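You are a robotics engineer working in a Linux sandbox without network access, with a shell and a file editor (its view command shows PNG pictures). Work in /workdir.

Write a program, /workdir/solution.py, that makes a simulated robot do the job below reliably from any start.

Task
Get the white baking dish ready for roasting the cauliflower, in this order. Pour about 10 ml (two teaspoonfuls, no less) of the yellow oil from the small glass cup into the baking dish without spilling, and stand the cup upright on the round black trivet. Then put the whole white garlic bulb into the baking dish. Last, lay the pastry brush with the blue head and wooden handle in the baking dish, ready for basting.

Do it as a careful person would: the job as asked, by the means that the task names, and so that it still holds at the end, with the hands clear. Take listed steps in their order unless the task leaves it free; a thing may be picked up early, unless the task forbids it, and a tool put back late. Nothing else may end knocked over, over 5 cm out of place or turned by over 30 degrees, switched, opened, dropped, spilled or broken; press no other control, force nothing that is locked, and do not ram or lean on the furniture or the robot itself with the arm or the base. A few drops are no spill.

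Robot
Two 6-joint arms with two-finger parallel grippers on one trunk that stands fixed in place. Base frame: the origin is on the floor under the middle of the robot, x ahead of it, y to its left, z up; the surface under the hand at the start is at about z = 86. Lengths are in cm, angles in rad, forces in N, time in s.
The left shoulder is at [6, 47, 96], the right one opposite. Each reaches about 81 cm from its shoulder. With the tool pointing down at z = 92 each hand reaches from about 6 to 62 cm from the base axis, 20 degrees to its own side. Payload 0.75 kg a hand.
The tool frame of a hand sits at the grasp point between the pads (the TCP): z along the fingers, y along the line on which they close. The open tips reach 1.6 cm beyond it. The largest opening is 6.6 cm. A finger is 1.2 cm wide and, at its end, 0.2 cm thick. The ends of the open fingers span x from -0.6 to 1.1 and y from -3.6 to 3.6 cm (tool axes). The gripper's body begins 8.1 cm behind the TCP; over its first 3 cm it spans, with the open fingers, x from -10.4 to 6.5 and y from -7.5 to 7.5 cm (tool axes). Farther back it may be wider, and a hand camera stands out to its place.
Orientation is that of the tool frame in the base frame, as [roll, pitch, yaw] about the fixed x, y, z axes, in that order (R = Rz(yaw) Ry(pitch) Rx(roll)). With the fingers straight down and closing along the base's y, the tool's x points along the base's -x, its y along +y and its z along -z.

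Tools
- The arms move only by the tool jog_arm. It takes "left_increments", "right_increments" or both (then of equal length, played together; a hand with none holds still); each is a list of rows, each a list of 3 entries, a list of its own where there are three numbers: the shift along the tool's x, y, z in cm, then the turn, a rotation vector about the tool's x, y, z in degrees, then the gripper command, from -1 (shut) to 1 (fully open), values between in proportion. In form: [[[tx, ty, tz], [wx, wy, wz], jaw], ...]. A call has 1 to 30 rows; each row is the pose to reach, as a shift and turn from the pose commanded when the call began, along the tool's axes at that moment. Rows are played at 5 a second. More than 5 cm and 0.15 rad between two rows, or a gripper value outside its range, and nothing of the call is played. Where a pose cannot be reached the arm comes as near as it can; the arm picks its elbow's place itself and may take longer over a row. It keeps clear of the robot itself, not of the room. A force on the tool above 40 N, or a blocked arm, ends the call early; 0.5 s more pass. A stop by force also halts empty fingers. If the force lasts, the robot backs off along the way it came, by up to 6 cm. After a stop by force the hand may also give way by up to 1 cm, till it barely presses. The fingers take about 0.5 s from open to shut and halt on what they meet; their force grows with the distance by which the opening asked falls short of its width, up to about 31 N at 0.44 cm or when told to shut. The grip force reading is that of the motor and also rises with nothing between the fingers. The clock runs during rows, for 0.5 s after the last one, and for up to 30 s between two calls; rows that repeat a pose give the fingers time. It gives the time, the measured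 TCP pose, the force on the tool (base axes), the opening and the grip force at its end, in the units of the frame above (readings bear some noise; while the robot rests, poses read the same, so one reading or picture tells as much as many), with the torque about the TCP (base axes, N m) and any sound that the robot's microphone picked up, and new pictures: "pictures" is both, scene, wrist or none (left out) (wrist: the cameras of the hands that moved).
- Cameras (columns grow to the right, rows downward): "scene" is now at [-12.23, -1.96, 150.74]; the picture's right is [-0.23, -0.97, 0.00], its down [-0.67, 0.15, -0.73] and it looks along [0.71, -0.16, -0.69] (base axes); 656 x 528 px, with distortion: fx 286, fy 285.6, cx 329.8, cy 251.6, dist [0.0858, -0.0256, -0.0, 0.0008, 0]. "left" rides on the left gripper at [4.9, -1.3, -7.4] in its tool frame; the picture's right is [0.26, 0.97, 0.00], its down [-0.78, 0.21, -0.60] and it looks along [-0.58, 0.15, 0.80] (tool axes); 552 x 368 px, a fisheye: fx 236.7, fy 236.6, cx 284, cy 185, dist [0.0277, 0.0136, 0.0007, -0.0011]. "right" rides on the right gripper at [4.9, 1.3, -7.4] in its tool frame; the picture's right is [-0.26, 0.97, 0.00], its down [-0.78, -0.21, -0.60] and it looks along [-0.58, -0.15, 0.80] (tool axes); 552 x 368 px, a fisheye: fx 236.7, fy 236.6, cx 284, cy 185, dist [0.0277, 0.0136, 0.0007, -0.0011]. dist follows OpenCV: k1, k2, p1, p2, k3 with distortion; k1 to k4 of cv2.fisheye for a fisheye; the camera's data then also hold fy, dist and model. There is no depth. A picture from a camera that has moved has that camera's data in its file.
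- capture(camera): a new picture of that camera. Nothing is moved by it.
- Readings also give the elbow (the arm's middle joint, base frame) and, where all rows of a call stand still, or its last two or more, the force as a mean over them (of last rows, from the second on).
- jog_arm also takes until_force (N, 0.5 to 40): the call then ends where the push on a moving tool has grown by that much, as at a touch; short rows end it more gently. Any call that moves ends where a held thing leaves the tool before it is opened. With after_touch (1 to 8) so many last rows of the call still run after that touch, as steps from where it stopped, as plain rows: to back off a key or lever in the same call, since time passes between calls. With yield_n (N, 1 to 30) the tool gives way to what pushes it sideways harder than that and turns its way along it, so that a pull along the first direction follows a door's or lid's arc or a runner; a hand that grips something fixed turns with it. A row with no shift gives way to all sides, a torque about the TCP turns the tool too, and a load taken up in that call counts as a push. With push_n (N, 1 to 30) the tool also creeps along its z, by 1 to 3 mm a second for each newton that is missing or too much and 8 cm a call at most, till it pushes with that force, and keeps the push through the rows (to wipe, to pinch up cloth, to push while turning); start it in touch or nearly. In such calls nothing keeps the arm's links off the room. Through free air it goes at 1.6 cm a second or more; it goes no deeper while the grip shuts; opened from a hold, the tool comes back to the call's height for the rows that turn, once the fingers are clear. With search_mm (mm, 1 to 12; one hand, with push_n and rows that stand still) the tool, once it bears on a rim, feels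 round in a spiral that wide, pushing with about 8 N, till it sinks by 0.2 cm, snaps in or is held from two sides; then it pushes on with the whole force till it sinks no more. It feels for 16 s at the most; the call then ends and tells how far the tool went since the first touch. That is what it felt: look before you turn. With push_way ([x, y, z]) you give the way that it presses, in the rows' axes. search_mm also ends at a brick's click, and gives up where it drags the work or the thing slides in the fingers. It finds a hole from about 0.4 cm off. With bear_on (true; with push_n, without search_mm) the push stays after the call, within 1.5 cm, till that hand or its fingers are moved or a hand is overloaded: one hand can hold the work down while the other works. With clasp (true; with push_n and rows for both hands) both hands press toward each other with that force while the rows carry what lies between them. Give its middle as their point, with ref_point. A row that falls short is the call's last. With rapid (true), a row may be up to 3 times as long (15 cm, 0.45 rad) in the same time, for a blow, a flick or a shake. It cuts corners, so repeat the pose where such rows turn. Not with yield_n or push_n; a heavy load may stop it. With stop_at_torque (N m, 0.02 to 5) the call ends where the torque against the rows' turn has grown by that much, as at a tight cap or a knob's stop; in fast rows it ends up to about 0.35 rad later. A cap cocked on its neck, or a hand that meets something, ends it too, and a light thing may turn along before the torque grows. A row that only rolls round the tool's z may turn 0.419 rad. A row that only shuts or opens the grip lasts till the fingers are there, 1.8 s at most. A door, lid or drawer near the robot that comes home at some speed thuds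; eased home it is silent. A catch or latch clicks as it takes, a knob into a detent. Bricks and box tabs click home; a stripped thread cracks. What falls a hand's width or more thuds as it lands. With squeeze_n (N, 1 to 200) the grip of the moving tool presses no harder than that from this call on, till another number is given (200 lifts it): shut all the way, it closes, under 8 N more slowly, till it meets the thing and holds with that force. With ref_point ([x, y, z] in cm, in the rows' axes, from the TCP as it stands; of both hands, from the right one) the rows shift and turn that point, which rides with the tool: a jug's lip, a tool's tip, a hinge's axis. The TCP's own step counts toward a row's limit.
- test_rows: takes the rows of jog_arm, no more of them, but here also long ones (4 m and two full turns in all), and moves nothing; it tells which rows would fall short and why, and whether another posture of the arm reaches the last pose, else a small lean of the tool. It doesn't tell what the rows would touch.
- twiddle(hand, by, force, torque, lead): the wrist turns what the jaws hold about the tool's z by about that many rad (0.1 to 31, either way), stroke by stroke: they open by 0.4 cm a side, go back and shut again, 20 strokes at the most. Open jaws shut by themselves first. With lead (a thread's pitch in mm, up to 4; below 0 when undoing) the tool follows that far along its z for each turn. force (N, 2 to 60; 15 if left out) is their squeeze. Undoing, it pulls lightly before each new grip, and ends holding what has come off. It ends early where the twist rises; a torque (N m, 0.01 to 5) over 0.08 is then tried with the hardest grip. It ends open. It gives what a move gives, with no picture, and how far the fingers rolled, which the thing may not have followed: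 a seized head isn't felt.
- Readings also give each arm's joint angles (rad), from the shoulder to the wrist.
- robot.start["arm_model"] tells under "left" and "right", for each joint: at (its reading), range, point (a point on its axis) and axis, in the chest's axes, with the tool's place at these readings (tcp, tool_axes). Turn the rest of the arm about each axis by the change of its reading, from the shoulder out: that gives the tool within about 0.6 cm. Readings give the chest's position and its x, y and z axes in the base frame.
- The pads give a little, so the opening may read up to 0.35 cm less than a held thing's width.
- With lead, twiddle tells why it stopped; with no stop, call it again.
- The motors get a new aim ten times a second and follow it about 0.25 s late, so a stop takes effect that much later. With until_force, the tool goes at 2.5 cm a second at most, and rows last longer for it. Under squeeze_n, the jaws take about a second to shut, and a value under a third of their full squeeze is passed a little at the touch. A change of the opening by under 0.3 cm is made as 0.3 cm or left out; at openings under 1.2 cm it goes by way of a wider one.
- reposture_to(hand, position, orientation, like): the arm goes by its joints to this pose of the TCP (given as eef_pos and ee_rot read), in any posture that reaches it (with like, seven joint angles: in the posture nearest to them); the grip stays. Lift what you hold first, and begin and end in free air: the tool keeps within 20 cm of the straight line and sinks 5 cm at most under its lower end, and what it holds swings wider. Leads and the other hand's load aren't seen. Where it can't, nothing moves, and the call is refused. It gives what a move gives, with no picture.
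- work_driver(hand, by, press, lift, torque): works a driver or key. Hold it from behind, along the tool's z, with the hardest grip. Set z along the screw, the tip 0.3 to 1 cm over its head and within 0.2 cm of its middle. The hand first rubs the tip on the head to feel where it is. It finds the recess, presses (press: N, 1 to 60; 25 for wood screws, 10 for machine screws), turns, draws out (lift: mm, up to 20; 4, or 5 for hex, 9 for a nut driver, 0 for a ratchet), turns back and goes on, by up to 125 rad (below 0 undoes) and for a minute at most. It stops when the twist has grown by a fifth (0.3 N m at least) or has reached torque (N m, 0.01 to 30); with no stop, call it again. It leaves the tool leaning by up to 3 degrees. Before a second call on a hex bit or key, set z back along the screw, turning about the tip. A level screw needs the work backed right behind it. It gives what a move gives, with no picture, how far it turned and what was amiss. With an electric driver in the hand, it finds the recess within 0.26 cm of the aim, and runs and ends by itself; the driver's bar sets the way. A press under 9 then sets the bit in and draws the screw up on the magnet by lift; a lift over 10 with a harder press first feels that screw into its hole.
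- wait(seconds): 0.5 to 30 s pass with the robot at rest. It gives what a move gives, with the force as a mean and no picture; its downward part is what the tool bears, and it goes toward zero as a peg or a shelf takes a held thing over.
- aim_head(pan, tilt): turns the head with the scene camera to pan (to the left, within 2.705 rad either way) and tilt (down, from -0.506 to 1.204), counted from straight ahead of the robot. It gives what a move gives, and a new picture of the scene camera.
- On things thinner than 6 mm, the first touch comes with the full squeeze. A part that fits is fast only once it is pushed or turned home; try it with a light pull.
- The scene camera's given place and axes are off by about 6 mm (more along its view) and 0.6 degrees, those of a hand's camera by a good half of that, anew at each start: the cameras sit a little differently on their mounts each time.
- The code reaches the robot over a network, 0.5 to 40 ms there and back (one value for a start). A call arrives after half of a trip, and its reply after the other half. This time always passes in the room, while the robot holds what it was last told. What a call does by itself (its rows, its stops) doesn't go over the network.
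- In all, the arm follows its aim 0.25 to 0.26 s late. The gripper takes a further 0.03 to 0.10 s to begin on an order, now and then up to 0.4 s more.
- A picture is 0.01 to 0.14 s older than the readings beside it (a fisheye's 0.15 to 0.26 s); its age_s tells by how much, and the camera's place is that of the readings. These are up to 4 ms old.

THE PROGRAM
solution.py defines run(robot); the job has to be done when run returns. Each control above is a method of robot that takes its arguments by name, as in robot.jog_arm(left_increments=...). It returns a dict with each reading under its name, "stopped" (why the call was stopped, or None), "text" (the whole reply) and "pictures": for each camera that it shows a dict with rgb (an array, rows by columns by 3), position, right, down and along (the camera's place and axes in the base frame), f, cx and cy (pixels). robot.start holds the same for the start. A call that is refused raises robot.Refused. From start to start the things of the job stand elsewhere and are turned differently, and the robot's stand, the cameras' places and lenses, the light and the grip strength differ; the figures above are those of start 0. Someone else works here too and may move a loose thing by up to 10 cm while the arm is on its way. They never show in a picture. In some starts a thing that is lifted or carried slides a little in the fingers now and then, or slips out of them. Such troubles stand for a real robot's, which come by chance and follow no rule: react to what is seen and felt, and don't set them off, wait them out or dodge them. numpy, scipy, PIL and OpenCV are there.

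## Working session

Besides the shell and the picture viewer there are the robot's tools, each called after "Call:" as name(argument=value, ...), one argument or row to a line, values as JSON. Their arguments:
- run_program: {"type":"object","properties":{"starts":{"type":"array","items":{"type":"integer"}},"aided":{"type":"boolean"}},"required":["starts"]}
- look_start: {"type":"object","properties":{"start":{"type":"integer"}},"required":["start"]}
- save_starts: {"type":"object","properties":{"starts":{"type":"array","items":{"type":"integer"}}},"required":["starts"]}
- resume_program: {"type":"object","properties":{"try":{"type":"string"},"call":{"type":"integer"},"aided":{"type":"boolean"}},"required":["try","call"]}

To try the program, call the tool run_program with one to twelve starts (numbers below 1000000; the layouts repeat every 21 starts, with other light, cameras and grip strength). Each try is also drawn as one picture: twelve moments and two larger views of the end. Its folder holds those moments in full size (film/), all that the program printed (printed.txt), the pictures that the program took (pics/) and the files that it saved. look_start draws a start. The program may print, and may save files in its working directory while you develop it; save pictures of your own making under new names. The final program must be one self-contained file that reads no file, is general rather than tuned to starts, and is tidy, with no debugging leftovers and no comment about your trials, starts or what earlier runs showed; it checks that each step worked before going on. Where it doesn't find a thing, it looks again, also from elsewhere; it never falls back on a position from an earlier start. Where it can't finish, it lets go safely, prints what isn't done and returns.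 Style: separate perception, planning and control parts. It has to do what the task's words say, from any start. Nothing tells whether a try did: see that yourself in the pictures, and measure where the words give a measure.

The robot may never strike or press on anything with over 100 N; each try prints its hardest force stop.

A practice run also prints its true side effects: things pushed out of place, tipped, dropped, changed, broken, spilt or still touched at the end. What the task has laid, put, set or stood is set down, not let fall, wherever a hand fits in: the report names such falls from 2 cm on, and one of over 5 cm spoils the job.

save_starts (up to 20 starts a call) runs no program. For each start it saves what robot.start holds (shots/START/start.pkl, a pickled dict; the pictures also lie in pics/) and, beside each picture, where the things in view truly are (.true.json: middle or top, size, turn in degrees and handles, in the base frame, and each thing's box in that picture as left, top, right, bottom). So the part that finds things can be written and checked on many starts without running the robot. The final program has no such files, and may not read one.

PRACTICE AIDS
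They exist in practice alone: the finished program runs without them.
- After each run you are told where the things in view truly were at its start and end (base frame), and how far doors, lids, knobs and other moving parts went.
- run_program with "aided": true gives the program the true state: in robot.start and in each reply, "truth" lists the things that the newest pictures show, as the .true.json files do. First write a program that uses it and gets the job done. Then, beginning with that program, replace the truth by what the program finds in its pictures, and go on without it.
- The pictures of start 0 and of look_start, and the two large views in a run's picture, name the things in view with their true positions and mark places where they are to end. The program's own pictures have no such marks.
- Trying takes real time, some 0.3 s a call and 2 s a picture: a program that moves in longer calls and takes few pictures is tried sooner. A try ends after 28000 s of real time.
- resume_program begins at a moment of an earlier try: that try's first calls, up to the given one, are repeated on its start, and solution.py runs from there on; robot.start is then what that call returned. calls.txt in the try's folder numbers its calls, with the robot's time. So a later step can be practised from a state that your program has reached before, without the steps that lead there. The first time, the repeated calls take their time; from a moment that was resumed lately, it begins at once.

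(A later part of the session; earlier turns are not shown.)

```bash
cd /workdir/dev; cat src/c_finders.py
```

```text
# ======================================================================================
# Perception: the things of the job
# ======================================================================================

def climb(score, start, steps, rounds=5, width=2):
    """The numbers near the start with the best score, searched on ever finer lattices, and that score."""
    best, steps = np.array(start, float), np.array(steps, float)
    lattice = np.array(list(product(range(-width, width + 1), repeat=len(best))))
    for _ in range(rounds):
        candidates = best + lattice * steps
        scores = score(candidates)
        best, steps = candidates[scores.argmax()], steps * (0.5 if width > 1 else 0.7)
    return best, float(scores.max())


def scatter(score, usual, rounds=8, count=3000):
    """The change from zero with the best score, searched at random; changes beyond the usual ones count for less."""
    chance, usual = np.random.default_rng(0), np.array(usual, float)
    best, spread = np.zeros((1, len(usual))), usual
    for _ in range(rounds):
        parents = best[chance.integers(len(best), size=count)]
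        changes = np.r_[best, parents + spread * chance.normal(size=parents.shape)]
        scores = score(changes) - 0.006 * ((changes / usual) ** 2).sum(1)
        best, spread = changes[np.argsort(-scores)[:40]], spread * 0.6
    return best[0], float(scores.max())


def laid_out(points, placings):
    """Points of a thing's own frame for each of many placings (x, y, yaw) on the table."""
    axes = rotation(np.radians(placings[:, 2:3]) * UP)
    return np.einsum("nij,pj->npi", axes, points) + at_height(placings[:, None], 0.0)


def contrast(camera, image, inner, outer, full):
    """For each row of point pairs: how clearly the image is higher at the inner ones, from -1 to 1."""
    step = camera.sample(image, inner, np.nan) - camera.sample(image, outer, np.nan)
    return np.tanh(np.nan_to_num(step) / full).mean(1)


def ring_kernel(inner, outer, cell):
    span = np.arange(-math.ceil(outer / cell), math.ceil(outer / cell) + 1) * cell
    radius = np.hypot(span[:, None], span[None])
    kernel = ((radius >= inner) & (radius <= outer)).astype(np.float32)
    return kernel / kernel.sum()


def ring_mean(image, inner, outer, cell):
    return cv2.filter2D(image.astype(np.float32), -1, ring_kernel(inner, outer, cell), borderType=cv2.BORDER_CONSTANT)


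def edges(seen, faint):
    """The direction of a top view's slope, as a complex number, and how clear it is, from 0 to 1."""
    down, across = np.nan_to_num(np.gradient(blurred(seen, 0.8)))
    return np.exp(1j * np.arctan2(down, across)), 1 - faint ** 2 / (down ** 2 + across ** 2 + faint ** 2)


def peaks(score, grid, floor, spacing):
    """Places on the table where the score is highest nearby and above the floor, the best first."""
    size = 2 * round(spacing / grid.cell) + 1
    cells = np.argwhere((score >= cv2.dilate(score, np.ones((size, size), np.uint8))) & (score > floor))
    return grid.to_table(cells[np.argsort(-score[tuple(cells.T)])])


def search_grid(near, reach, cell):
    return Grid(TABLE_X, TABLE_Y, cell) if near is None else Grid.around(near, reach, cell)


def rounded_outline(half_size, radius, z):
    """Points round a rectangle with round corners, and the outward direction at each."""
    far = circle(20.0, 72)[:, :2]
    for _ in range(8):
        core = np.clip(far, radius - half_size, half_size - radius)
        outward = (far - core) / np.linalg.norm(far - core, axis=1, keepdims=True)
        edge = core + radius * outward
        far = far * ((np.linalg.norm(edge, axis=1) + 0.05) / np.linalg.norm(far, axis=1))[:, None]
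    return at_height(edge, z), at_height(outward, 0.0)


def dish_score(camera):
    """A function that tells how well placings of the dish fit the picture, judged that deep beside its outline."""
    handles = np.array([[DISH_HALF_SPAN[0] * end, y, DISH_RIM_Z - 0.3] for end in (1, -1) for y in range(-4, 5)])
    parts = (rounded_outline(DISH_HALF_SIZE, DISH_CORNER_RADIUS, DISH_RIM_Z),
             rounded_outline(DISH_HALF_SIZE - 1.3, DISH_CORNER_RADIUS - 0.7, TABLE_Z + 0.7),
             (handles, np.sign(handles) * [1, 0, 0]))
    points, outward = (np.concatenate(part) for part in zip(*parts))
    whiteness = np.clip(camera.bright, 0.15, 0.55)
    wood = (np.abs(camera.bright) < 0.25).astype(np.float32)

    def score(placings, depth=0.6):
        inner, outer = (laid_out(points + way * depth * outward, placings) for way in (-1, 1))
        return contrast(camera, whiteness, inner, outer, 0.4) - camera.sample(wood, inner).mean(1)

    return score


def best_dish_placing(score, middle, reach):
    fits, shifts = [], list(product(np.arange(-reach, reach + 0.1, 1.5), repeat=2))
    for yaws in (range(0, 60, 10), range(60, 120, 10), range(120, 180, 10)):
        placings = np.array([[*(middle[:2] + shift), yaw] for shift in shifts for yaw in yaws])
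        fits.append(climb(score, placings[score(placings, 1.5).argmax()], [0.7, 0.7, 4]))
    return max(fits, key=lambda fit: fit[1])


def find_dish(camera):
    """The pose of the dish's foot (x along its length) in a picture from far off, or None."""
    grid = search_grid(None, 0, 0.5)
    fullness = ring_mean(camera.sample(camera.bright, grid.points(DISH_RIM_Z - 1)) > 0.4, 0, 12, grid.cell)
    if fullness.max() < 0.4:
        return None
    placing, quality = best_dish_placing(dish_score(camera), peaks(fullness, grid, 0.39, 10)[0], 7.5)
    return lying_at(placing, placing[2]) if quality > 0.1 else None


def dish_has_moved(camera, dish):
    """Whether what shows of the dish beside the arm fits another place clearly better than the known one."""
    score = dish_score(camera)
    here = climb(score, [*dish.position[:2], bearing(dish.axes[:, 0])], [0.25, 0.25, 1.2], rounds=3)[1]
    return best_dish_placing(score, dish.position, 10.5)[1] > here + 0.06


def find_trivet(camera):
    """The middle of the trivet's top, known by its dark round edge and its bars, or None."""
    grid = search_grid(None, 0, 0.25)
    way, clarity = edges(camera.sample(camera.bright, grid.points(TABLE_Z + 0.9), np.nan), 0.03)
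    ring = ring_kernel(TRIVET_RADIUS, TRIVET_RADIUS + 0.6, grid.cell)
    span = np.arange(len(ring)) - len(ring) // 2
    outward = -np.exp(-1j * np.arctan2(span[:, None], span[None]))
    edge = np.mean([fftconvolve(clarity * way ** k, ring * outward ** k, "same").real for k in (1, 2, 3, 4)], 0)
    bars = np.abs(fftconvolve(clarity * way ** 2, ring_kernel(0, TRIVET_RADIUS - 1.5, grid.cell), "same"))
    found = peaks(0.7 * edge + 0.3 * bars, grid, 0.36, 8)
    return at_height(found[0], TRIVET_TOP_Z) if len(found) else None


def oil_map(camera, grid):
    """How much each place looks like the oil in a glass: olive, and no brighter than the wood."""
    points = grid.points(TABLE_Z + 1.5)
    bright, warm, green = (camera.sample(image, points) for image in (camera.bright, camera.warm, camera.green))
    green, warm = (ring_mean(image, 0, 2.2, grid.cell) - ring_mean(image, 5, 7, grid.cell) for image in (green, warm))
    plain = ring_mean(np.abs(bright - ring_mean(bright, 5, 7, grid.cell)) < 0.3, 0, 2.2, grid.cell)
    return np.tanh(green / 0.04) * plain * np.clip(0.6 + warm / 0.15, 0.3, 1.0)


def beside_dish(camera, dish, points):
    """Whether points lie neither in the dish nor behind it."""
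    return inside_dish(dish, [points, camera.crossing(points, DISH_RIM_Z)], DISH_HALF_SPAN).max(0) < -0.5


def guess_cup_places(camera, dish):
    """Places where the oil cup may stand, from a picture taken far off, the likeliest first."""
    grid = search_grid(None, 0, 0.4)
    score = oil_map(camera, grid) * beside_dish(camera, dish, grid.points(TABLE_Z + 1.5))
    return at_height(peaks(score, grid, 0.2, 4), TABLE_Z)


def rim_image(camera):
    """High along thin greenish lines, such as the bead of the cup's rim."""
    green = np.log(camera.rgb + 20) @ GREEN_AXIS
    ridge = np.tanh((blurred(green, 1.8) - blurred(green, 6)) / 0.015)
    return ridge * (blurred(camera.rgb.mean(2), 1.5) > 45)


def find_cup(camera, near, floor_z=TABLE_Z):
    """The pose of the standing cup's rim in a close picture, or None."""
    grid, ridge = search_grid(near, 18, 0.12), rim_image(camera)
    rim_z, rim = floor_z + CUP_RIM_HEIGHT, circle(CUP_RIM_RADIUS, 72)
    score = ring_mean(camera.sample(ridge, grid.points(rim_z)), CUP_RIM_RADIUS - 0.15, CUP_RIM_RADIUS + 0.15, grid.cell)
    for place in peaks(score, grid, 0.2, 3)[:3]:
        middle, quality = climb(lambda c: camera.sample(ridge, c[:, None] + rim).mean(1),
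                                at_height(place, rim_z), [0.2, 0.2, 0.1], rounds=4, width=4)
        contents = camera.sample(camera.bright, (middle - 2.8 * UP + circle(1.5, 24))[None])
        if quality > 0.35 and np.median(contents) < 0.45:
            return Pose(middle, np.eye(3))
    return None


def find_held_cup(camera, expected):
    """The pose of the held cup's rim, which may have swung about its pinched wall or slid; None if not seen."""
    ridge, eye = rim_image(camera) * (camera.yellow < 0.3), expected.inverse().place(camera.pose.position)
    rim, pinch = circle(CUP_RIM_RADIUS, 72), np.array([0, CUP_RIM_RADIUS, -1.0])

    def swings(changes):
        return rotation(np.radians(changes[:, :3] * [1, 1, 0]))

    def score(changes):
        axes = swings(changes)
        points = np.einsum("nij,pj->npi", axes, rim - pinch) + pinch + changes[:, None, 2:]
        seen_from_above = ((eye - points[:, 0]) * axes[:, :, 2]).sum(1) > 1.0
        pixels = camera.project(expected.place(points))
        lengths = np.clip(np.linalg.norm(pixels - np.roll(pixels, 1, 1), axis=-1), 1e-3, 25)
        return seen_from_above * np.average(camera.sample(ridge, expected.place(points)), 1, lengths)

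    change, quality = scatter(score, [6, 12, 0.6, 0.3, 0.4])
    swing = swings(change[None])[0]
    return expected @ Pose(pinch + change[2:] - swing @ pinch, swing) if quality > 0.18 else None


def measure_puddle(camera, spot, cup):
    """The volume (ml) of the puddle near the spot; None if the cup and the hands hide too much of the place."""
    yellow = np.where(camera.black | camera.covered(cup.place(cup_surface(0.5))), np.nan, camera.yellow)
    ring, surface = circle(1.0, 72), DISH_FLOOR_Z + OIL_FILM / 2
    around = camera.sample(yellow, (at_height(spot, surface) + 5 * ring)[None], np.nan)
    if np.isfinite(around).mean() < 0.3:
        return None
    yellow = np.clip(yellow - np.clip(np.nanpercentile(around, 20), -0.1, 0.1), 0.03, 0.3)

    def score(circles):
        middles, radii = at_height(circles[:, None], surface), circles[:, 2, None, None]
        return contrast(camera, yellow, middles + ring * (radii - 0.3), middles + ring * (radii + 0.3), 0.2)

    circles = np.array([[*(spot[:2] + shift), radius] for shift in product(np.arange(-2, 2.1, 0.25), repeat=2)
                        for radius in np.arange(1.0, 7.0, 0.2)])
    (*middle, radius), quality = climb(score, circles[score(circles).argmax()], [0.12, 0.12, 0.1])
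    radii = np.arange(radius / 2, radius + 1.5, 0.04)
    rays = camera.sample(yellow, at_height(middle, surface) + ring[:, None] * radii[:, None], np.nan)
    steps = np.nan_to_num(rays[:, :-8] - rays[:, 8:])
    edge = radii[4 + steps.argmax(1)][steps.max(1) > 0.08]
    return math.pi * float(np.median(edge)) ** 2 * OIL_FILM if quality > 0.2 and len(edge) > 8 else 0.0


def guess_garlic_places(camera, dish, near=None, faintest=0.25):
    """Places of small white round things beside the dish, the one with the most garlic-like tint first."""
    grid, middle = search_grid(near, 16, 0.25), (GARLIC_WAIST + 0.3) * UP
    points = grid.points(TABLE_Z) + middle
    white = np.clip(camera.sample(camera.bright, points), 0.1, 0.7)
    score = ring_mean(white, 0, GARLIC_RADIUS - 0.3, grid.cell) - ring_mean(white, 3.4, 4.4, grid.cell)
    places = at_height(peaks(blurred(score, 1) * beside_dish(camera, dish, points), grid, faintest, 3), TABLE_Z)
    tint, disc = camera.warm - 3 * camera.green, np.r_[circle(0.7, 16), circle(1.4, 16)] + middle
    return sorted(places, key=lambda place: -np.median(camera.sample(tint, (place + disc)[None])))


def find_garlic(camera, near, dish):
    """The garlic's pose in a close picture from above, or None. It is round and, unlike a heap of salt, smooth."""
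    edge, grain = circle(1.0, 54), np.abs(blurred(camera.bright, 0.7) - blurred(camera.bright, 2.5))

    def score(places):
        waists = at_height(places, TABLE_Z + GARLIC_WAIST)[:, None]
        return contrast(camera, camera.bright, waists + edge * (GARLIC_RADIUS - 0.35),
                        waists + edge * (GARLIC_RADIUS + 0.05), 0.5)

    for guess in guess_garlic_places(camera, dish, near, faintest=0.1):
        place, quality = climb(score, guess[:2], [0.2, 0.2], rounds=3, width=5)
        skin = at_height(place, TABLE_Z + GARLIC_WAIST) + np.array([0.6, 1.0, 1.4, 1.8])[:, None, None] * edge
        if quality - 8 * np.median(camera.sample(grain, skin)) > 0.38:
            return lying_at(place, 0)
    return None


def find_garlic_in_dish(camera, dish):
    """Its place, or None. White on white, it shows as a cluster of edges that run every way."""
    grid = Grid.around(dish.position, 14, 0.2)
    points = grid.points(DISH_FLOOR_Z + 0.7)
    way, clarity = edges(camera.sample(np.log(camera.rgb[..., 0] + 8), points), 0.02)
    clarity *= camera.sample(eroded((camera.yellow < 0.2) & ~camera.black, 5), points)
    clarity *= inside_dish(dish, camera.crossing(points, DISH_RIM_Z)) > 1.2
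    disc = ring_kernel(0, GARLIC_RADIUS, grid.cell)
    aligned = np.abs(fftconvolve(clarity * way ** 2, disc, "same"))
    found = peaks(fftconvolve(clarity, disc, "same") - aligned, grid, 0.37, 5)
    return at_height(found[0], DISH_FLOOR_Z) if len(found) else None


def find_brush(camera, near=None, floor_z=TABLE_Z):
    """The pose of the brush's middle on its floor (x toward the blue head), or None."""
    grid, z = search_grid(near, 24, 0.3), floor_z + 0.7 * BRUSH_THICKNESS
    half, neck = BRUSH_LENGTH / 2, BRUSH_LENGTH / 2 - BRUSH_HEAD_LENGTH
    warm = blurred(camera.warm, 0.8)
    handle, head = np.linspace(0.8 - half, neck - 0.3, 24), np.linspace(neck + 0.3, half - 0.6, 10)
    pairs = [([x, 0.45 * side, z], [x, 1.45 * side, z]) for x in handle for side in (1, -1)]
    pairs += [([x, 2.3 * side, z], [x, 1.3 * side, z]) for x in head for side in (1, -1)]
    pairs += [([neck - 0.4, y, z], [neck + 0.4, y, z]) for y in np.linspace(-0.7, 0.7, 10)]
    warmer, colder = np.array(pairs).transpose(1, 0, 2)

    def score(placings):
        return contrast(camera, warm, laid_out(warmer, placings), laid_out(colder, placings), 0.4)

    fits = []
    for blue in peaks(ring_mean(camera.sample(warm, grid.points(z)) < -0.3, 0, 3, grid.cell), grid, 0.15, 4)[:4]:
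        placings = np.array([[*(blue - back * heading(yaw)[:2] + side * heading(yaw + 90)[:2]), yaw]
                             for yaw in range(0, 360, 4) for back in (5.5, 6.5, 7.5) for side in (-0.5, 0, 0.5)])
        fits.append(climb(score, placings[score(placings).argmax()], [0.4, 0.4, 2]))
    placing, quality = max(fits, key=lambda fit: fit[1], default=(None, 0))
    return lying_at(placing, placing[2], floor_z) if quality > 0.3 else None


def find_brush_in_dish(camera, dish):
    """Its pose, if its middle lies well within the dish's rim; else None."""
    brush = find_brush(camera, dish.position, DISH_FLOOR_Z)
    return brush if brush is not None and inside_dish(dish, brush.position) > 1.5 else None
```

```bash
cd /workdir/dev; cat src/d_planning.py src/e_control.py
```

```text
# ======================================================================================
# Planning
# ======================================================================================

LIFT = DISH_HEIGHT + 2.0  # what is carried passes over the dish
HAND_OUTLINE = np.array([[x, y * side, z] for side in (1, -1) for x, y, z in (
    (0.5, 3.6, 1.6), (0.5, 4.8, -2.5), (0.5, 6.2, -5.5), (2.0, 7.5, -8.1),
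    (6.5, 3.5, -8.1), (6.5, 3.5, -11.0), (-10.4, 1.0, -8.1), (-10.4, 1.0, -11.0))])
HAND_BALLS = np.array([[0, 0, -2.5, 3.0], [-1, 0, -9, 8.0], [0, 0, -16, 6.0], [0, 0, -23, 6.0]])  # middle, radius
LEFT_EYE = np.array([4.9, -1.3, -7.4])
PUDDLE_SPOT, GARLIC_SPOT, BRUSH_SPOT = (-4.4, 2.8), (5.8, 3.4), (0.0, -4.4)  # in the dish's frame, or mirrored
PINCH_BEARING, PINCH_DEPTH = 25.0, 0.6
CUP_REACH, GARLIC_REACH = 81.0, 68.0  # from the shoulder
POURING_TILTS = (25, 50, 70)


@dataclass
class Obstacle:
    """An upright block: a rectangular core, widened all round by a radius."""
    pose: Pose
    core: np.ndarray
    radius: float
    top: float

    def distance(self, points):
        flat = np.abs(self.pose.inverse().place(points)[:, :2])
        sideways = np.linalg.norm(np.maximum(flat - self.core, 0), axis=1) - self.radius
        return np.maximum(sideways, points[:, 2] - self.top).min()


def dish_obstacle(dish):
    return Obstacle(dish, DISH_HALF_SPAN - DISH_CORNER_RADIUS, DISH_CORNER_RADIUS, DISH_RIM_Z)


def round_obstacle(place, radius, top):
    return Obstacle(lying_at(place, 0), np.zeros(2), radius, top)


def crowding(tool, obstacles):
    """A cost for a hand that comes close to other things."""
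    gap = min((obstacle.distance(tool.place(HAND_OUTLINE)) for obstacle in obstacles), default=math.inf)
    return max(0.0, 2.2 - gap) ** 2


def strain(kinematics, poses, joints=None):
    """A cost for going straight through the poses; infinite if the arm cannot."""
    joints, worst = kinematics.posture(poses[0]) if joints is None else joints, 0.0
    for first, second in zip(poses, poses[1:]):
        distance, angle = first.gap(second)
        count = math.ceil(max(distance / 6, angle / 0.25, 1))
        for k in range(count):
            last = joints
            joints = None if last is None else kinematics.inverse(first.toward(second, (k + 1) / count), last)
            if joints is None or np.abs(joints - last).max() > 0.9:
                return math.inf
            elbow, wrist = joints[2], abs(joints[4])
            shortfalls = 0.85 - elbow, elbow - 2.4, 0.4 - wrist, (abs(joints[5]) - 2.6) / 2
            worst = max(worst, 10 * np.maximum(shortfalls, 0).sum())
    return worst


def least_cost(options, cost):
    """Of (fixed cost, option) pairs: the least sum of fixed and further cost, and the option that has it."""
    least, best = math.inf, None
    for fixed, option in sorted(options, key=lambda pair: pair[0]):
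        total = fixed + cost(option) if fixed < least else math.inf
        if total < least:
            least, best = total, option
    return least, best


def cheapest(options, cost, what):
    best = least_cost(options, cost)[1]
    if best is None:
        raise Setback(f"{what} is out of reach")
    return best


def downward(yaw, lean=0.0, roll=0.0):
    """Tool axes with the fingers down, leaning toward the yaw and rolled about that direction."""
    return turn("z", yaw) @ turn("x", roll) @ turn("y", -lean) @ FINGERS_DOWN


def raised(tool, height):
    return tool.shifted(height * UP)


def levelled(tool, held):
    """The tool turned such that what it holds is upright."""
    axis = (tool @ held).axes[:, 2]
    swing = np.cross(axis, UP)
    swing *= math.acos(min(axis[2], 1.0)) / (np.linalg.norm(swing) + 1e-9)
    return Pose(tool.position, rotation(swing) @ tool.axes)


def outlook(kinematics, reach, inward, z, lean=0.0, spin=0.0, roll=0.0):
    """A pose over the table, counted from the shoulder and mirrored for the left arm."""
    side = -np.sign(kinematics.shoulder[1])
    return Pose(at_height(kinematics.shoulder + reach * heading(side * inward), z),
                downward(side * inward, lean, side * roll) @ turn("z", side * spin))


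def cup_outlook(kinematics, place):
    yaw = bearing(place - kinematics.shoulder)
    return Pose(at_height(place - 11 * heading(yaw), TABLE_Z + 13), downward(yaw, 35))


def top_outlook(kinematics, place):
    yaw = bearing(place - kinematics.shoulder)
    back = max(0.0, apart(place, kinematics.shoulder) - 46)
    return Pose(at_height(place - back * heading(yaw), TABLE_Z + 15), downward(yaw, min(30.0, 3 * back)))


def spot_in(dish, corner, spot):
    """A spot on the dish's floor, mirrored by the corner's signs."""
    return at_height(dish.place([*np.multiply(corner, spot), 0]), DISH_FLOOR_Z)


def pinch_pose(cup, lean, short):
    """The tool astride the cup's wall on its y side; the fingers may stay short of where the wall runs along them."""
    slope = math.radians(lean)
    behind = PINCH_DEPTH * math.tan(slope) + 1.1 / math.cos(slope)
    ahead = 1.6 * math.sin(slope) + 0.6 * math.cos(slope)
    wall = (CUP_RIM_RADIUS + math.sqrt(CUP_RIM_RADIUS ** 2 - (short + (behind + ahead) / 2) ** 2)) / 2
    down_the_wall = -turn("x", -CUP_WALL_SLANT)[:, 2]
    return cup @ Pose([(behind - ahead) / 2 - short, wall, 0.1] + PINCH_DEPTH * down_the_wall,
                      downward(0, lean, -CUP_WALL_SLANT))


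def plan_pinch(kinematics, rim):
    """The tool's pose for pinching the cup's wall, and the cup's pose (y toward that wall) once it is pinched."""
    options = []
    for lean, (offset, short) in product(range(20, 60, 2), ((PINCH_BEARING, 0.0), (20, 0.6), (16, 1.2))):
        cup = lying_at(rim, bearing(rim - kinematics.shoulder) + offset, rim[2])
        tool = pinch_pose(cup, lean, short)
        drawn_in = cup.shifted(tool.position - pinch_pose(cup, lean, 0.0).position)
        options.append((((lean - 20) / 20) ** 2 + 0.6 * short ** 2, (tool, drawn_in)))

    def cost(option):
        tool = option[0]
        stooping = max(0.0, TABLE_Z + 3.6 - tool.place(HAND_OUTLINE[HAND_OUTLINE[:, 2] < -8])[:, 2].min())
        return strain(kinematics, [before_pinch(tool), tool]) + 0.8 * stooping

    return cheapest(options, cost, "the cup")


def before_pinch(tool):
    return raised(tool.shifted(-3 * tool.axes[:, 2]), 3)


@dataclass
class Pour:
    """A way to tip the cup with its lip low over one spot in the dish, so that nothing splashes."""
    dish: Pose
    corner: tuple
    yaw: float  # where the fingers point
    twist: float  # how far the lip lies ahead of the wall that is opposite the pinch

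    @property
    def spot(self):
        return spot_in(self.dish, self.corner, PUDDLE_SPOT)

    def tool(self, held, tilt, least_z=DISH_FLOOR_Z + 1.9):
        """The lowest pose at this tilt that keeps the cup and the hand above least_z and off the dish's walls."""
        tipped = turn("z", self.yaw + self.twist) @ turn("x", tilt)
        cup = Pose(self.spot + CUP_RADIUS * tipped[:, 1], tipped @ turn("z", -self.twist))
        tool = cup @ held.inverse()
        points = np.r_[cup.place(cup_surface()), tool.place(HAND_OUTLINE)]
        floors = np.interp(inside_dish(self.dish, points), [2.0, 3.7], [DISH_RIM_Z + 0.8, DISH_FLOOR_Z])
        return raised(tool, (np.maximum(floors, least_z) - points[:, 2]).max())

    def hover(self, held):
        """The pose with the cup upright over the dish, and out of the way of a look at the puddle."""
        return self.tool(held, 0, TABLE_Z + LIFT).shifted(-6 * heading(self.yaw))

    def lip_height(self, held, tilt):
        return (self.tool(held, tilt) @ held).position[2] - CUP_RADIUS * math.sin(math.radians(tilt)) - DISH_FLOOR_Z

    def hidden_share(self, held, eye):
        """How much of the full puddle's edge the cup, the hand and the dish's wall hide from an eye."""
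        tool, edge = self.tool(held, POURING_TILTS[1]), self.spot + circle(4.2, 24)
        rays = (eye - edge) / np.linalg.norm(eye - edge, axis=1, keepdims=True)
        middles = np.r_[tool.place(HAND_BALLS[:, :3]), (tool @ held).place([[0, 0, -1.5]])]
        misses = np.linalg.norm(np.cross(middles[:, None] - edge, rays), axis=-1)
        over_wall = edge + rays * (DISH_RIM_Z - DISH_FLOOR_Z) / rays[:, 2:]
        blocked = (misses < np.r_[HAND_BALLS[:, 3], CUP_RADIUS][:, None]).any(0)
        return (blocked | (inside_dish(self.dish, over_wall) < 1)).mean()


def watching_pose(spot, yaw, dip=42.0, distance=29.0):
    """The left tool's pose from which its camera sees the spot just beside the open fingers."""
    axes = downward(yaw, 72 - dip)
    eye = spot - distance * (math.cos(math.radians(dip)) * heading(yaw) - math.sin(math.radians(dip)) * UP)
    return Pose(eye - axes @ LEFT_EYE, axes)


def plan_pour(kinematics, joints, held, dish, corners):
    """A low pour that the left hand can watch, and that leaves room for the garlic and the brush within reach."""
    right, left, options = kinematics["right"], kinematics["left"], []
    for corner, offset, twist in product(corners, range(-30, 61, 15), (0, 20, 40, 60)):
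        pour = Pour(dish, corner, bearing(dish.position - right.shoulder) + offset, twist)
        eye = watching_pose(pour.spot, bearing(pour.spot - left.shoulder)).place(LEFT_EYE)
        stretch = sum(max(0.0, apart(spot_in(dish, corner, spot), arm.shoulder) - 52)
                      for spot, arm in ((BRUSH_SPOT, left), (GARLIC_SPOT, right)))
        height = np.mean([pour.lip_height(held, tilt) for tilt in (42, 52, 62)])
        awkwardness = abs(offset - 15) / 90 + twist / 120
        options.append((2 * height + 3 * pour.hidden_share(held, eye) + stretch / 8 + awkwardness, pour))

    def cost(pour):
        tools = [pour.hover(held)] + [pour.tool(held, tilt) for tilt in POURING_TILTS]
        return strain(right, [right.forward(joints)] + tools, joints)

    return cheapest(options, cost, "the dish")


def plan_watch(kinematics, pour, held, avoid=None):
    """The left tool's pose for watching the puddle, well away from the other hand and from a pose to avoid."""
    pouring = [pour.hover(held)] + [pour.tool(held, tilt) for tilt in POURING_TILTS]
    facing, options = bearing(pour.spot - kinematics.shoulder), []
    for offset, dip, distance in product(range(-45, 46, 15), (38, 46, 54), (26, 30, 34, 38)):
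        watch = watching_pose(pour.spot, facing + offset, dip, distance)
        gap = min((np.linalg.norm(watch.place(HAND_BALLS[:, :3])[:, None] - tool.place(HAND_BALLS[:, :3]), axis=-1)
                   - HAND_BALLS[:, 3, None] - HAND_BALLS[:, 3]).min() for tool in pouring)
        sameness = 0.0 if avoid is None else max(0.0, 12 - apart(watch.position, avoid.position))
        options.append((4 * pour.hidden_share(held, watch.place(LEFT_EYE)) + max(0.0, 6 - gap) + distance / 25
                        + abs(offset) / 120 + sameness, watch))
    return cheapest(options, lambda watch: strain(kinematics, [watch, watch]), "a view of the dish")


def setting_down(kinematics, joints, held, obstacles=()):
    """A function that gives the cost of carrying the held thing from these joint angles to a goal."""
    here = kinematics.forward(joints)

    def cost(goal):
        tool = goal @ held.inverse()
        return strain(kinematics, [here, raised(tool, LIFT), tool], joints) + crowding(tool, obstacles)

    return cost


def any_heading(kinematics, held, place, best_offset=0.0):
    """Poses at a place for a round thing; the cheapest has the hand pointing away from the shoulder."""
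    facing = bearing(place - kinematics.shoulder) + best_offset - bearing(held.inverse().axes[:, 1]) + 90
    return [(abs(offset) / 90, Pose(place, turn("z", facing + offset))) for offset in range(-120, 121, 15)]


def garlic_goals(kinematics, held, dish, corner):
    """Poses in the dish's four quarters; the one beside the oil leaves a dry lane for the brush."""
    quarters = {(1, 1): 0.0, (1, -1): 1.0, (-1, 1): 1.5, (-1, -1): 2.0}
    return [(fixed + extra, goal) for quarter, extra in quarters.items()
            for fixed, goal in any_heading(kinematics, held, spot_in(dish, np.multiply(corner, quarter), GARLIC_SPOT))]


def brush_goals(dish, side):
    """Poses along the dish, away from the garlic's side; rolling the brush a little lets the arm reach farther."""
    place = spot_in(dish, (1, side), BRUSH_SPOT)
    return [(abs(roll) / 24, Pose(place, dish.axes @ turn("z", flip) @ turn("x", roll)))
            for flip in (0, 180) for roll in (0, 8, -8, 16, -16, 24, -24)]


def garlic_grips(kinematics, garlic):
    facing = bearing(garlic.position - kinematics.shoulder)
    return [(abs(offset) / 90 + lean / 25, Pose(garlic.position + 2.4 * UP, downward(facing + offset, lean)))
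            for offset in range(-90, 91, 15) for lean in (0, 10, 20, 30)]


def brush_grips(kinematics, brush):
    facing, grips = bearing(brush.position - kinematics.shoulder), []
    for flip, lean in product((0, 180), (0, 10, -10, 20, -20, 30, -30)):
        yaw = bearing(brush.axes[:, 0]) + flip
        tips = 1.6 * math.cos(math.radians(lean)) + 0.9 * math.sin(math.radians(abs(lean)))
        along = 1.0 - 1.2 * math.sin(math.radians(lean)) * (1 if flip == 0 else -1)
        grips.append((abs(wrapped(yaw - facing)) / 180 + abs(lean) / 25,
                      Pose(brush.place([along, 0, tips + 0.05]), downward(yaw, lean))))
    return grips


def plan_grip(kinematics, thing, grips, goals_for, obstacles, what):
    """The tool's pose for taking a thing, such that it can also be set down at one of its goals."""
    def cost(tool):
        above, held = raised(tool, LIFT), tool.inverse() @ thing
        taking = strain(kinematics, [above, tool]) + crowding(tool, obstacles)
        if taking == math.inf:
            return taking
        return taking + least_cost(goals_for(held), setting_down(kinematics, kinematics.posture(above), held))[0]

    return cheapest(grips, cost, what)


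# ======================================================================================
# Control
# ======================================================================================

OPEN, HALF_OPEN, SHUT = 1.0, 0.15, -1.0
WIDEST = 6.6


def eased(rows):
    """The shares of a way that takes so many rows at full pace, with a gentle start and end."""
    count = math.ceil(rows) + (2 if rows > 1 else 1)
    speeds = np.minimum(np.minimum(np.arange(count) + 1, count - np.arange(count)), 3)
    return np.cumsum(speeds) / speeds.sum()


@dataclass
class Hold:
    held: Pose  # of the thing, in the tool frame
    origin: Pose  # of the tool, where it took the thing
    least_opening: float


class Link:
    """The robot with its latest readings and its calibration."""

    def __init__(self, robot):
        self.robot, self.readings = robot, dict(robot.start)
        self.kinematics = {hand: Kinematics(robot.start, hand) for hand in ("right", "left")}
        self.calibration = Calibration(self.kinematics)

    def call(self, control, **arguments):
        try:
            reply = getattr(self.robot, control)(**arguments)
        except self.robot.Refused as refusal:
            raise Setback(f"the robot refused {control}: {refusal}") from refusal
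        self.readings.update(reply)
        return reply

    def joint_readings(self, hand):
        return np.array(self.readings[hand + "_joint angles"], float)[JOINTS]

    def look(self, name):
        """A new picture, with the camera's true place."""
        camera = Camera(self.call("capture", camera=name)["pictures"][name])
        camera.pose = self.calibration.true_pose(name, camera, None if name == "scene" else self.joint_readings(name))
        return camera


class Arm:
    """Moves one tool to true poses, allowing for the joints' offsets, sag and friction."""

    def __init__(self, link, hand):
        self.link, self.hand, self.kinematics = link, hand, link.kinematics[hand]
        self.command = link.joint_readings(hand)
        self.sense = np.zeros(6)
        self.learned_lag = np.zeros((3, 6))
        self.jaw = OPEN
        self.hold = None

    @property
    def joints(self):
        return self.link.joint_readings(self.hand) + self.link.calibration.joint_offsets(self.hand)

    @property
    def pose(self):
        return self.kinematics.forward(self.joints)

    @property
    def opening(self):
        return self.link.readings[self.hand + "_gripper_width"]

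    def _usual_lag(self, joints, sense):
        """Where each joint comes to rest, relative to its command, after turning in the given sense."""
        tool, points, axes = self.kinematics.chain(joints)
        outward = np.cross(axes[1], UP)
        masses = np.array([points[1] + points[2], points[2] + points[4], points[4] + tool.position]) / 2
        load = np.array([0.8, 0.8, 0.9]) @ ((masses - points[1]) @ outward)
        sag = np.array([0, 0.019 * load - 0.2, -0.1, 0, 0.2, 0])
        friction = np.array([0.2, 0.45 + 0.01 * abs(load), 0.3, 0.3, 0.3, 0.3])
        return np.radians(sag - sense * friction)

    def _commands(self, path):
        here, commands = self.joints, []
        for joints in path:
            turning = np.abs(joints - here) > 0.003
            self.sense = np.where(turning, np.sign(joints - here), self.sense)
            here = np.where(turning, joints, here)
            lag = self._usual_lag(joints, self.sense) + self.learned_lag[self.sense.astype(int), range(6)]
            commands.append(joints - self.link.calibration.joint_offsets(self.hand) - lag)
        return commands

    def _learn(self):
        """Remember how far the joints have come to rest from their commands."""
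        lag = self.link.joint_readings(self.hand) - self.command
        surprise = np.clip(lag - self._usual_lag(self.joints, self.sense), -0.03, 0.03)
        cells = self.sense.astype(int), range(6)
        self.learned_lag[cells] += 0.6 * (surprise - self.learned_lag[cells])

    def _play(self, rows, jaws, **options):
        """Play joint commands as the rows of one call. Gives why the robot stopped early, or None."""
        origin = self.kinematics.forward(self.command).inverse()
        steps = [origin @ self.kinematics.forward(row) for row in rows]
        increments = [[step.position.tolist(), np.degrees(rotation_vector(step.axes)).tolist(), float(jaw)]
                      for step, jaw in zip(steps, jaws)]
        reply = self.link.call("jog_arm", **{self.hand + "_increments": increments}, pictures="none", **options)
        self.command = self.link.joint_readings(self.hand) if reply["stopped"] else rows[-1]
        return reply["stopped"]

    def follow(self, path, hold=2):
        """Go through true joint angles, and stay at the last for so many rows. Gives why it stopped early, or None."""
        rows = [self.command]
        for command in self._commands(path):
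            last = rows[-1]
            distance, angle = self.kinematics.forward(last).gap(self.kinematics.forward(command))
            count = math.ceil(max(distance / 4.6, angle / 0.135, 1e-6))
            rows += [last + (command - last) * (k + 1) / count for k in range(count)]
        rows = rows[1:] + rows[-1:] * hold
        for first in range(0, len(rows), 30):
            stopped = self._play(rows[first:first + 30], [self.jaw] * 30)
            if stopped:
                return stopped
        self._learn()
        return None

    def _insist(self, plan_path, **options):
        """Follow a path, and plan it anew after a stop: the joints' friction alone can pass for a force."""
        for _ in range(3):
            stopped = self.follow(plan_path(), **options)
            if self.hold and self.opening < self.hold.least_opening:
                self.hold = None
                raise Setback(f"the {self.hand} hand lost what it held")
            if not stopped:
                return
        raise Setback(f"the {self.hand} arm was stopped: {stopped}")

    def swing_to(self, pose):
        """Go to a pose in free air by the joints."""
        goal = self.kinematics.posture(pose)
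        if goal is None:
            raise Setback(f"the {self.hand} arm cannot reach {np.round(pose.position)}")

        def path():
            start, (distance, angle) = self.joints, self.pose.gap(pose)
            rows = max(distance / 3.5, angle / 0.12, np.abs(goal - start).max() / 0.12)
            return [start + (goal - start) * share for share in eased(rows)]

        self._insist(path)

    def move(self, pose, pace=2.5, turn_pace=6.0, **options):
        """Go straight to a pose; the paces are per row."""
        def path():
            start, joints = self.pose, [self.joints]
            distance, angle = start.gap(pose)
            for share in eased(max(distance / pace, math.degrees(angle) / turn_pace)):
                joints.append(self.kinematics.inverse(start.toward(pose, share), joints[-1]))
                if joints[-1] is None:
                    raise Setback(f"the {self.hand} arm cannot reach {np.round(pose.position)}")
            return joints[1:]

        self._insist(path, **options)

    def settle(self, pose, tolerance, tries=2, **options):
        """Go straight to a pose, then work off what is left of the way."""
        self.move(pose, **options)
        for _ in range(tries):
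            if self.pose.gap(pose)[0] > tolerance:
                self.move(pose)

    def set_jaw(self, jaw, **options):
        """Open or shut the fingers in small steps, so that they do not flick what lies between them."""
        jaws = [*np.linspace(2 * self.opening / WIDEST - 1, jaw, 7)[1:].clip(SHUT, OPEN), jaw, jaw]
        self.jaw = jaw
        self._play([self.command] * len(jaws), jaws, **options)

    def take(self, thing, openings, squeeze):
        """Shut the fingers on a thing with that pose, and check that they stop within the range of openings."""
        self.set_jaw(SHUT, squeeze_n=squeeze)
        if not openings[0] < self.opening < openings[1]:
            raise Setback(f"the {self.hand} hand missed its grip")
        self.hold = Hold(self.pose.inverse() @ thing, self.pose, openings[0])

    def release(self, jaw):
        self.hold = None
        self.set_jaw(jaw)
```

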